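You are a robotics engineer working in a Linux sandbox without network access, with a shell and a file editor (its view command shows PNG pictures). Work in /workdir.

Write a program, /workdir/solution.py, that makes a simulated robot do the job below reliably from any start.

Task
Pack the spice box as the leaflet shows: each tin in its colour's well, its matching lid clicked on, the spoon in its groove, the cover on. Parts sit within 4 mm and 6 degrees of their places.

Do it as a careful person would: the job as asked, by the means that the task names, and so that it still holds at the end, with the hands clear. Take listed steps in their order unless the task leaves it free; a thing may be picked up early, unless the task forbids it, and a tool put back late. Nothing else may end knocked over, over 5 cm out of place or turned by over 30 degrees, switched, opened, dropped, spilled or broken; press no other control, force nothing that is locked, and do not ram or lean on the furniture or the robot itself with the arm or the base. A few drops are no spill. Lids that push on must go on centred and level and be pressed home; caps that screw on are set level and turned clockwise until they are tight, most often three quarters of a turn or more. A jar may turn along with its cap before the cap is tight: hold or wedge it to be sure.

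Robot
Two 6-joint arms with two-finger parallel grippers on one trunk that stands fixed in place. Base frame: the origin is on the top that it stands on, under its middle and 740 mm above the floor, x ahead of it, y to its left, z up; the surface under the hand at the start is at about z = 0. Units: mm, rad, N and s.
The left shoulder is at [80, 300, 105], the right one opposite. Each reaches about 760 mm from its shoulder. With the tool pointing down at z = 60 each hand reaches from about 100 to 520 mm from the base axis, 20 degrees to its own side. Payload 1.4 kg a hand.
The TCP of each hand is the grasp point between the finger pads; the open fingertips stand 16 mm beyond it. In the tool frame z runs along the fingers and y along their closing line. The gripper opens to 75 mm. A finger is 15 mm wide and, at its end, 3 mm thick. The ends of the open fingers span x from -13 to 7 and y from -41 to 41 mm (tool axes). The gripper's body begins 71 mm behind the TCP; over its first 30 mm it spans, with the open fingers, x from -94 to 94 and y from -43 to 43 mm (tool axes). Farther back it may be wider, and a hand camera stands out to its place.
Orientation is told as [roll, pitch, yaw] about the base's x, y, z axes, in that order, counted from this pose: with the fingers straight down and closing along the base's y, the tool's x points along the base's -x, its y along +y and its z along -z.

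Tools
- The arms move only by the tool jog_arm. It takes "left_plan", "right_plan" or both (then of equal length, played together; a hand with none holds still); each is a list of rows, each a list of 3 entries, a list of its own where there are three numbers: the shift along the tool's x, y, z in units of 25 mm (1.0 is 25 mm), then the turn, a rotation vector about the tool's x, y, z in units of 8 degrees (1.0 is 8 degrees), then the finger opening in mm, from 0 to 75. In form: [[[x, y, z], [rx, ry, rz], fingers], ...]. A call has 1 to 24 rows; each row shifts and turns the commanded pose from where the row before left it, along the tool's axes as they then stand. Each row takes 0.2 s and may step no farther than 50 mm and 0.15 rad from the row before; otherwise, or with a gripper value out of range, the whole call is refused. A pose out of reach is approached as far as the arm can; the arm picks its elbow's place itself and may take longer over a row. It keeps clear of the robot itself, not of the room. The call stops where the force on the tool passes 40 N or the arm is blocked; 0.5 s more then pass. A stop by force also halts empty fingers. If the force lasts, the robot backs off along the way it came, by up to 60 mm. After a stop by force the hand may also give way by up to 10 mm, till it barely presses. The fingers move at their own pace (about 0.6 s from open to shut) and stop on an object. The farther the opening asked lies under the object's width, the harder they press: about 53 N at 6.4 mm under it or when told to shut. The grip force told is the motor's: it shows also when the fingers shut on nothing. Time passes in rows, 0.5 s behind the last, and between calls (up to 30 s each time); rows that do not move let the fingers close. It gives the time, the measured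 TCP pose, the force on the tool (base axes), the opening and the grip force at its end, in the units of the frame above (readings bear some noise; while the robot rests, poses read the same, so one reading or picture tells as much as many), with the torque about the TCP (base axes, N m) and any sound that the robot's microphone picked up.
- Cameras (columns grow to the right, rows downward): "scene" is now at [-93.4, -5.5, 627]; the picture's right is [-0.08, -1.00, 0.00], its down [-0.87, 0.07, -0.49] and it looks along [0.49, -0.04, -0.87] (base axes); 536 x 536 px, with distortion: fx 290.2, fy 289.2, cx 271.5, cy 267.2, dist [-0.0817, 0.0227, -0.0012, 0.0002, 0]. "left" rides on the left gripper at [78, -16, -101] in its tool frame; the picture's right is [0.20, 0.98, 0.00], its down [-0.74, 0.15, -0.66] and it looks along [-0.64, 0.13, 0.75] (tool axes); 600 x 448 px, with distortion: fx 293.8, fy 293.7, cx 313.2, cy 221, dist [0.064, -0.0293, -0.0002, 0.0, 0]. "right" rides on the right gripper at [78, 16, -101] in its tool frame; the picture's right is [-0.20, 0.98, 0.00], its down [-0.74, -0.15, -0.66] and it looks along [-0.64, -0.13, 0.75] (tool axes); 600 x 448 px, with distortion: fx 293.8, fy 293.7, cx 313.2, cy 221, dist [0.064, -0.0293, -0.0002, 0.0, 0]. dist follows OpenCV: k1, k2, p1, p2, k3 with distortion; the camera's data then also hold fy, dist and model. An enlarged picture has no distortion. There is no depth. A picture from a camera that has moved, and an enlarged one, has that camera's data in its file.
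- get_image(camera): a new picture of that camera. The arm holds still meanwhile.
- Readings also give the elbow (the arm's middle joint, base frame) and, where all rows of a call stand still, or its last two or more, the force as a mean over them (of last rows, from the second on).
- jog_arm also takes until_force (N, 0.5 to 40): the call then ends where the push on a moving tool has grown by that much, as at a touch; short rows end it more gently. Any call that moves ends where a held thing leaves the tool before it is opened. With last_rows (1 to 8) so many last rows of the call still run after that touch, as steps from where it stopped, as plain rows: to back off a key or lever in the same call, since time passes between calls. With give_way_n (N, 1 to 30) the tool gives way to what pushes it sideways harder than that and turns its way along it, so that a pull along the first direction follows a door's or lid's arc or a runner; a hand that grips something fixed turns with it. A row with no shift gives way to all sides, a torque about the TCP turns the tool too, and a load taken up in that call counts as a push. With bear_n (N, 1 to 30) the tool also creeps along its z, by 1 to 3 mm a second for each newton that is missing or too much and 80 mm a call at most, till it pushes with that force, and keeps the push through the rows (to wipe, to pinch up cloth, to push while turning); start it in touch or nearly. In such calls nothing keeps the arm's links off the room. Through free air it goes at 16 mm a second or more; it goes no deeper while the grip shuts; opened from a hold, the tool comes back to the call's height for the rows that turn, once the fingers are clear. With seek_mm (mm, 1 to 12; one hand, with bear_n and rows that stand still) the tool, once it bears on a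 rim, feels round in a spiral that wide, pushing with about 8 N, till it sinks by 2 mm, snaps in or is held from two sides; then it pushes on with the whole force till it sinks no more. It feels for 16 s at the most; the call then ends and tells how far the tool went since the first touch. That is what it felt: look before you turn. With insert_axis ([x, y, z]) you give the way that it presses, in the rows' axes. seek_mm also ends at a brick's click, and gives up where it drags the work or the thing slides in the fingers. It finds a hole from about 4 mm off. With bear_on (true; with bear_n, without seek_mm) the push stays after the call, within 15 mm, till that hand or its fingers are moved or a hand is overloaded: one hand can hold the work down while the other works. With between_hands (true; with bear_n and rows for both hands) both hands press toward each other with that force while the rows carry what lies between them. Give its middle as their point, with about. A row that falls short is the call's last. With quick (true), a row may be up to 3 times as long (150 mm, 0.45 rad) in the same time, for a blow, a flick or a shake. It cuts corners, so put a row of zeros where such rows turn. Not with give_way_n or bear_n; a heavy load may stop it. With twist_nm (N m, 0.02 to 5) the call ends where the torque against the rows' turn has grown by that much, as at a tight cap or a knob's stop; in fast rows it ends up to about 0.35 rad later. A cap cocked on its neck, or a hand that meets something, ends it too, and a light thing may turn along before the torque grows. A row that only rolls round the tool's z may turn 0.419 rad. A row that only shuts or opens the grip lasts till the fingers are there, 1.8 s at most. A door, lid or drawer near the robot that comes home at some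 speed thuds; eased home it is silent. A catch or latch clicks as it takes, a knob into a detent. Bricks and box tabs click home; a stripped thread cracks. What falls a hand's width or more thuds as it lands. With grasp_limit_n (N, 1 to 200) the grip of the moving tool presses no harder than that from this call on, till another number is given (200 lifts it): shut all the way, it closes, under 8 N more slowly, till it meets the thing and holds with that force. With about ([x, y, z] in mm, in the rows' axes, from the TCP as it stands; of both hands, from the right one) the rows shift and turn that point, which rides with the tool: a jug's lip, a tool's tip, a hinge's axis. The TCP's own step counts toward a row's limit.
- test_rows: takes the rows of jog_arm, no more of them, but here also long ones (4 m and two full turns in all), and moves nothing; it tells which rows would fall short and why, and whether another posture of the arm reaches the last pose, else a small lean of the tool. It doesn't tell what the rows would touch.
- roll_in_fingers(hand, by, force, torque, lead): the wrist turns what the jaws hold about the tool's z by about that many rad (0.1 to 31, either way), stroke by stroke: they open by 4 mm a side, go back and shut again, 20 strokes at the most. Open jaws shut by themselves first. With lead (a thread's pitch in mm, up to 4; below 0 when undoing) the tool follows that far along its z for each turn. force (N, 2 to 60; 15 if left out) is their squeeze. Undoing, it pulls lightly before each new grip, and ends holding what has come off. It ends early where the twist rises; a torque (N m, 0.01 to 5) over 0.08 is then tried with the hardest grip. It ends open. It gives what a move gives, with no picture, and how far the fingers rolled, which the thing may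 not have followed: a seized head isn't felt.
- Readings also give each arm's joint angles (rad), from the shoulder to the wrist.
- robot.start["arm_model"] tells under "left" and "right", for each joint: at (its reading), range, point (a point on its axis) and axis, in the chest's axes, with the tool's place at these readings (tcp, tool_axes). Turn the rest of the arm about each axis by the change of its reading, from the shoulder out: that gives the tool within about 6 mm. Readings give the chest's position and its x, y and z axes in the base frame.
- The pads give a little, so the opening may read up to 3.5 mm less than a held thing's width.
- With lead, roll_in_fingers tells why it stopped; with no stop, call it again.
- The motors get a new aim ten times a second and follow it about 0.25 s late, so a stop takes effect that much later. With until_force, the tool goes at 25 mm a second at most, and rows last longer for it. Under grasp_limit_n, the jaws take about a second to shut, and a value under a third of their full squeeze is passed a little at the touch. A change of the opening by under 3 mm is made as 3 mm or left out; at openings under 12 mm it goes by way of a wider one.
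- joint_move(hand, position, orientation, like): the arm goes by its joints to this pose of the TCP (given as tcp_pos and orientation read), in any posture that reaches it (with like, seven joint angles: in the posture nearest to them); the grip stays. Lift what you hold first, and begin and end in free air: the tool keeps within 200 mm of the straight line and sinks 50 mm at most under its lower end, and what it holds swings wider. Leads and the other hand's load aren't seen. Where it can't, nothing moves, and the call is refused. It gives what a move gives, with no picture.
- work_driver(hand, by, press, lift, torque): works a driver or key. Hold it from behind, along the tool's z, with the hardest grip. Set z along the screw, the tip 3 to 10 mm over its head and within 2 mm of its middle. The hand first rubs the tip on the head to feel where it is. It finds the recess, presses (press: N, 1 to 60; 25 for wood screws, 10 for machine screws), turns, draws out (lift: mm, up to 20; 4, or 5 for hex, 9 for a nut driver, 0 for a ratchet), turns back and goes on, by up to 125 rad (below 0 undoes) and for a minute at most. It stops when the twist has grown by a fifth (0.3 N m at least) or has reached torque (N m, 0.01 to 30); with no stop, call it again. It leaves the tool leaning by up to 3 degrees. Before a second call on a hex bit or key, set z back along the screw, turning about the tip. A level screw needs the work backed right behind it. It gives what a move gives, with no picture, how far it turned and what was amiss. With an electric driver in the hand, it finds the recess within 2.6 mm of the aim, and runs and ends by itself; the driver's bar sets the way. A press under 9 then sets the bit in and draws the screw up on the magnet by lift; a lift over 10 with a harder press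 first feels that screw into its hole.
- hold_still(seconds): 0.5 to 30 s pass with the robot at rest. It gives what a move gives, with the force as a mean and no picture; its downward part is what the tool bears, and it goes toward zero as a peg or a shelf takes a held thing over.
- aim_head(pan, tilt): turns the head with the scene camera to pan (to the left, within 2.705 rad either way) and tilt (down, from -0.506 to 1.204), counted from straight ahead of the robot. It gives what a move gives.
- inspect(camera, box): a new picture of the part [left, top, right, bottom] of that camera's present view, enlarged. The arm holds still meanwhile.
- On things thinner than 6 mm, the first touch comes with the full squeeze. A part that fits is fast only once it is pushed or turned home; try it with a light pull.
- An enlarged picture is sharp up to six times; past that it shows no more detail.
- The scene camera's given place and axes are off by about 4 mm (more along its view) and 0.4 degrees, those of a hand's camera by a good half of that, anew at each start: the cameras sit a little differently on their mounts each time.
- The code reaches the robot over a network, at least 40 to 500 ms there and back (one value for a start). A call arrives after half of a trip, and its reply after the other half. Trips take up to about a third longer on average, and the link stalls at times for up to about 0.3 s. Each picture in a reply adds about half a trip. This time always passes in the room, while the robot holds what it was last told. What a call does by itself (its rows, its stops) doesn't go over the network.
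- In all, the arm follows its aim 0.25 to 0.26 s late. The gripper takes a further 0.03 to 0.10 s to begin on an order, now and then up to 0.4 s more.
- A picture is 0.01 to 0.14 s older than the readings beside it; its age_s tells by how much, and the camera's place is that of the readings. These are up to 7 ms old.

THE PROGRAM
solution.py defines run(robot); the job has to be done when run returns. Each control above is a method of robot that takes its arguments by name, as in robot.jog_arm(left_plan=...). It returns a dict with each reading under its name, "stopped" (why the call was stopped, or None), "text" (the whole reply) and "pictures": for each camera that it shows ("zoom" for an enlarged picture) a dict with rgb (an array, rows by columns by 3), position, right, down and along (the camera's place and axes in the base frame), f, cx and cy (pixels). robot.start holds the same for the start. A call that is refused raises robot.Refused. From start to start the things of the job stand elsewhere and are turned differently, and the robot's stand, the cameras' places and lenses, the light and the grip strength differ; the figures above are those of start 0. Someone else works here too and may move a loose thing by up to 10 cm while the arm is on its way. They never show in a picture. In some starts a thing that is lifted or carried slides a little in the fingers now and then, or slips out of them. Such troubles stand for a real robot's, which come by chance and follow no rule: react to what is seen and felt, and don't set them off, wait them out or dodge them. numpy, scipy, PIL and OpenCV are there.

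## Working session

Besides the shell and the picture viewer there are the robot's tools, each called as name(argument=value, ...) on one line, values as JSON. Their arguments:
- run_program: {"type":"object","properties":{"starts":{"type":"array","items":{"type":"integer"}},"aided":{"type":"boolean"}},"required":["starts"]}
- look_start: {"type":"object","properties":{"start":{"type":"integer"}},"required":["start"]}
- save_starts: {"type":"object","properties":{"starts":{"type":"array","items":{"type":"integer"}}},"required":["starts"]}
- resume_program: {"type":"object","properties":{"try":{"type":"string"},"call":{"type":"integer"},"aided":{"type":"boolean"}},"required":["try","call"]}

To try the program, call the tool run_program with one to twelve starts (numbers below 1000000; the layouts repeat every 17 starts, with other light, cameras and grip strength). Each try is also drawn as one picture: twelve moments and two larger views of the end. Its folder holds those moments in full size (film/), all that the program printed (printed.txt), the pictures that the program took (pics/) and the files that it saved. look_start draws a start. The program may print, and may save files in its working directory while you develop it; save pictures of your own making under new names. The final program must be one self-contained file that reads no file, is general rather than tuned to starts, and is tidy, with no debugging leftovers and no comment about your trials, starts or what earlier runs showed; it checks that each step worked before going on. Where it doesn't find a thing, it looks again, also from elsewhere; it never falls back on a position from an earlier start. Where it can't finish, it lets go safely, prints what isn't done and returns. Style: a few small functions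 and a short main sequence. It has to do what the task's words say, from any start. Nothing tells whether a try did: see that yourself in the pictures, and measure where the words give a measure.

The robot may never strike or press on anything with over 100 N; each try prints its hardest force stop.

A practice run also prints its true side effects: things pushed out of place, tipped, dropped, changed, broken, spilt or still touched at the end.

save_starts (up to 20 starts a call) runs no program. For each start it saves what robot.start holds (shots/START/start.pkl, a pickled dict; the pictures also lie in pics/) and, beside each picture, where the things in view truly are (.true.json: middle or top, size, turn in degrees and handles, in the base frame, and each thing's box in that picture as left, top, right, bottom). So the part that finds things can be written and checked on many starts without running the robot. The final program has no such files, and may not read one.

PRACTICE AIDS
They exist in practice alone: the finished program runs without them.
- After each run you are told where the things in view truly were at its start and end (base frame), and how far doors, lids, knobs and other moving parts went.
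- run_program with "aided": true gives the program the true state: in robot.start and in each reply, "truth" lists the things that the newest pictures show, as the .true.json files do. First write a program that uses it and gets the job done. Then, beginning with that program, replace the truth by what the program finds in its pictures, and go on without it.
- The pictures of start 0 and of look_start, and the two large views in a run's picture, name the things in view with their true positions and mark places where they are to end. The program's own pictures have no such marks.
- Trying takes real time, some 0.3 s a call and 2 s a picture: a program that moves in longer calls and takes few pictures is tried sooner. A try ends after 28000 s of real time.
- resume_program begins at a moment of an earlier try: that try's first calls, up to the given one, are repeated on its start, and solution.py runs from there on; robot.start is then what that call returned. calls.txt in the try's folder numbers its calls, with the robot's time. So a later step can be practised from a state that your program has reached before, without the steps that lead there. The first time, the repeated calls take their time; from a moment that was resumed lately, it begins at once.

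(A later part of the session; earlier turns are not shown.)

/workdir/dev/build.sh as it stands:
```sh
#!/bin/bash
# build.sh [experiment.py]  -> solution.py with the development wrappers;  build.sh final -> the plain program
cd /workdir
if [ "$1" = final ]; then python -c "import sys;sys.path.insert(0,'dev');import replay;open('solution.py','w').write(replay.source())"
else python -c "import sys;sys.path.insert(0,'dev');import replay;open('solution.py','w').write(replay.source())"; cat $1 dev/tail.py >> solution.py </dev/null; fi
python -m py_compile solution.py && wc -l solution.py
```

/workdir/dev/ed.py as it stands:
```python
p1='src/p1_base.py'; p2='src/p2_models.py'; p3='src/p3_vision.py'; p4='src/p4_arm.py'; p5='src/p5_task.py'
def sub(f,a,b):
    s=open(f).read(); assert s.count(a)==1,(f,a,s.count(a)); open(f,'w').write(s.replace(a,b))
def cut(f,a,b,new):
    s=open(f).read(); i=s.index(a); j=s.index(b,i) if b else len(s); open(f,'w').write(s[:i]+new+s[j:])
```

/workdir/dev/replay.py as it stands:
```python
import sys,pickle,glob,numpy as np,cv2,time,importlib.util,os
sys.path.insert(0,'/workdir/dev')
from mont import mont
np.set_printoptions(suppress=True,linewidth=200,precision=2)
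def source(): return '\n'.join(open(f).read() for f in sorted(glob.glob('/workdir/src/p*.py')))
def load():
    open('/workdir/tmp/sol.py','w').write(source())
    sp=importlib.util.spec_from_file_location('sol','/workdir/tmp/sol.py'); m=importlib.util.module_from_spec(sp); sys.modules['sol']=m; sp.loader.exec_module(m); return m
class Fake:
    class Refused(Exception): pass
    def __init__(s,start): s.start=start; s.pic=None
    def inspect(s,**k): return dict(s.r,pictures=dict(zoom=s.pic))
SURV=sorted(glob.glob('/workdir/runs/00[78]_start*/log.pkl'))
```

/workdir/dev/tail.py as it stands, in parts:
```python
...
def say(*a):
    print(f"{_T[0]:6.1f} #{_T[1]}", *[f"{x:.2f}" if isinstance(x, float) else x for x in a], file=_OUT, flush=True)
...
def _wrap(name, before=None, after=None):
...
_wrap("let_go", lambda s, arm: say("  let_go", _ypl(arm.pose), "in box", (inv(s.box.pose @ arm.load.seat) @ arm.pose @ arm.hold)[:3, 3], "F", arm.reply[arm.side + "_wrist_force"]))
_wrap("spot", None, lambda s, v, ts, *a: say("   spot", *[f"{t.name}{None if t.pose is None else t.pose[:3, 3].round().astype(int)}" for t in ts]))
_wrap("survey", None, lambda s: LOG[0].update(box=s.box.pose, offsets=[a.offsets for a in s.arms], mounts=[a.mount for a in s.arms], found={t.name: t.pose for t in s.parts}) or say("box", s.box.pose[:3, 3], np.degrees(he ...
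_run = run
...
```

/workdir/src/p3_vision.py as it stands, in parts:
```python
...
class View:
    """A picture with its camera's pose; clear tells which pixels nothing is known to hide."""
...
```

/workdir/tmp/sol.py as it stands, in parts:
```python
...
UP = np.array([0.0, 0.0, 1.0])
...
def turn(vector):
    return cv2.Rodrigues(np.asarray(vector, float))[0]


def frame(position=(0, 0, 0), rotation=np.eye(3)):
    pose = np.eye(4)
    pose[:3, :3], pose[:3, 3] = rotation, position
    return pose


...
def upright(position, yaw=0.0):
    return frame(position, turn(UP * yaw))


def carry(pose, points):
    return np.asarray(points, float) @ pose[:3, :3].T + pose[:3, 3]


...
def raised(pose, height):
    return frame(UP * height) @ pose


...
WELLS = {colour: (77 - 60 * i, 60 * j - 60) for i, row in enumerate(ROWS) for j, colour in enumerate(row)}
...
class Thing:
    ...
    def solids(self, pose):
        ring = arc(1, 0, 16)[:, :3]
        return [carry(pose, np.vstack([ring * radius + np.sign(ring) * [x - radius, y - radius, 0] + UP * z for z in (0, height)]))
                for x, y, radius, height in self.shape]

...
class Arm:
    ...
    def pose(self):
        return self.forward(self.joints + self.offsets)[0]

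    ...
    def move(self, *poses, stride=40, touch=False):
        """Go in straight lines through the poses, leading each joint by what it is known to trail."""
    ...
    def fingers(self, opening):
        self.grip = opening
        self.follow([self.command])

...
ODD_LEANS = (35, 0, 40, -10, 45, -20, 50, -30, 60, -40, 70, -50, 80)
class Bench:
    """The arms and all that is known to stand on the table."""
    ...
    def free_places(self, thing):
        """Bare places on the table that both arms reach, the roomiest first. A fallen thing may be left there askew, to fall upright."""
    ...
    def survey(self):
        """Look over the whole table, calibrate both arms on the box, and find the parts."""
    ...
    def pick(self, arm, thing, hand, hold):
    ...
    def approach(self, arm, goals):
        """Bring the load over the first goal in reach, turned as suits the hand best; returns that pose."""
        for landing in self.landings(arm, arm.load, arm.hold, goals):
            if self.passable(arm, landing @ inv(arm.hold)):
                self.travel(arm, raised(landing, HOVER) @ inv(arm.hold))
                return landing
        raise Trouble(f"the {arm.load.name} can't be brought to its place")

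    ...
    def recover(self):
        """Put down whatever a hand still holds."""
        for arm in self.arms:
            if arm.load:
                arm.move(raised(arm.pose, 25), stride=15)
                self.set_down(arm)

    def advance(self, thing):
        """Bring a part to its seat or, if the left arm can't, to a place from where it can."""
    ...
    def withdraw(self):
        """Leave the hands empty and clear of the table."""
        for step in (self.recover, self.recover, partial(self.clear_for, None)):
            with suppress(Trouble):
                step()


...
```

```bash
cd /workdir && python - <<'E'
import pickle,glob,numpy as np
np.set_printoptions(precision=1,suppress=True)
for d in sorted(glob.glob('runs/024_*')):
    L=pickle.load(open(d+'/log.pkl','rb'))[0]; z=L['box'][2,3]
    dz=[P[2,3]-z for P in L['found'].values() if P is not None]
    print(d[-3:],'table',round(z,1),'spoon',L['found']['spoon'][:3,3],'all parts z-table',round(min(dz),1),round(max(dz),1))
E
grep -n "free = \|rolled" src/p5_task.py
```

```text
114 table -2.2 spoon [604.6 156.6  -6.9] all parts z-table -9.8 5.0
115 table -1.6 spoon [610.4 166.3  -9.4] all parts z-table -9.2 4.7
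116 table -3.3 spoon [575.2 164.5  -6.4] all parts z-table -8.9 5.2
117 table -1.7 spoon [606.  180.7 -12.9] all parts z-table -11.2 3.2
118 table -2.3 spoon [608.  147.8 -10.4] all parts z-table -11.0 5.1
119 table -6.1 spoon [604.7 142.3 -18.1] all parts z-table -12.0 4.4
120 table -1.1 spoon [570.5 180.8  -3. ] all parts z-table -8.3 3.1
121 table -2.1 spoon [598.3 135.6  -8.2] all parts z-table -8.9 3.9
76:        rolled = np.array([abs(hand[2, 1]) for hand in hands])
77:        free = (room > 1) & (points[..., 2].min(1) > self.table[0, 2]) & (strain < 1.8) & (rolled < 0.75)
78:        for k in np.argsort(8 * strain + 6 * blind + 10 * rolled + costs - np.minimum(room, 14)):
141:            free = all(rival.distance(position(one.pose)) > 8 for rival in things if rival.pose is not None)
```

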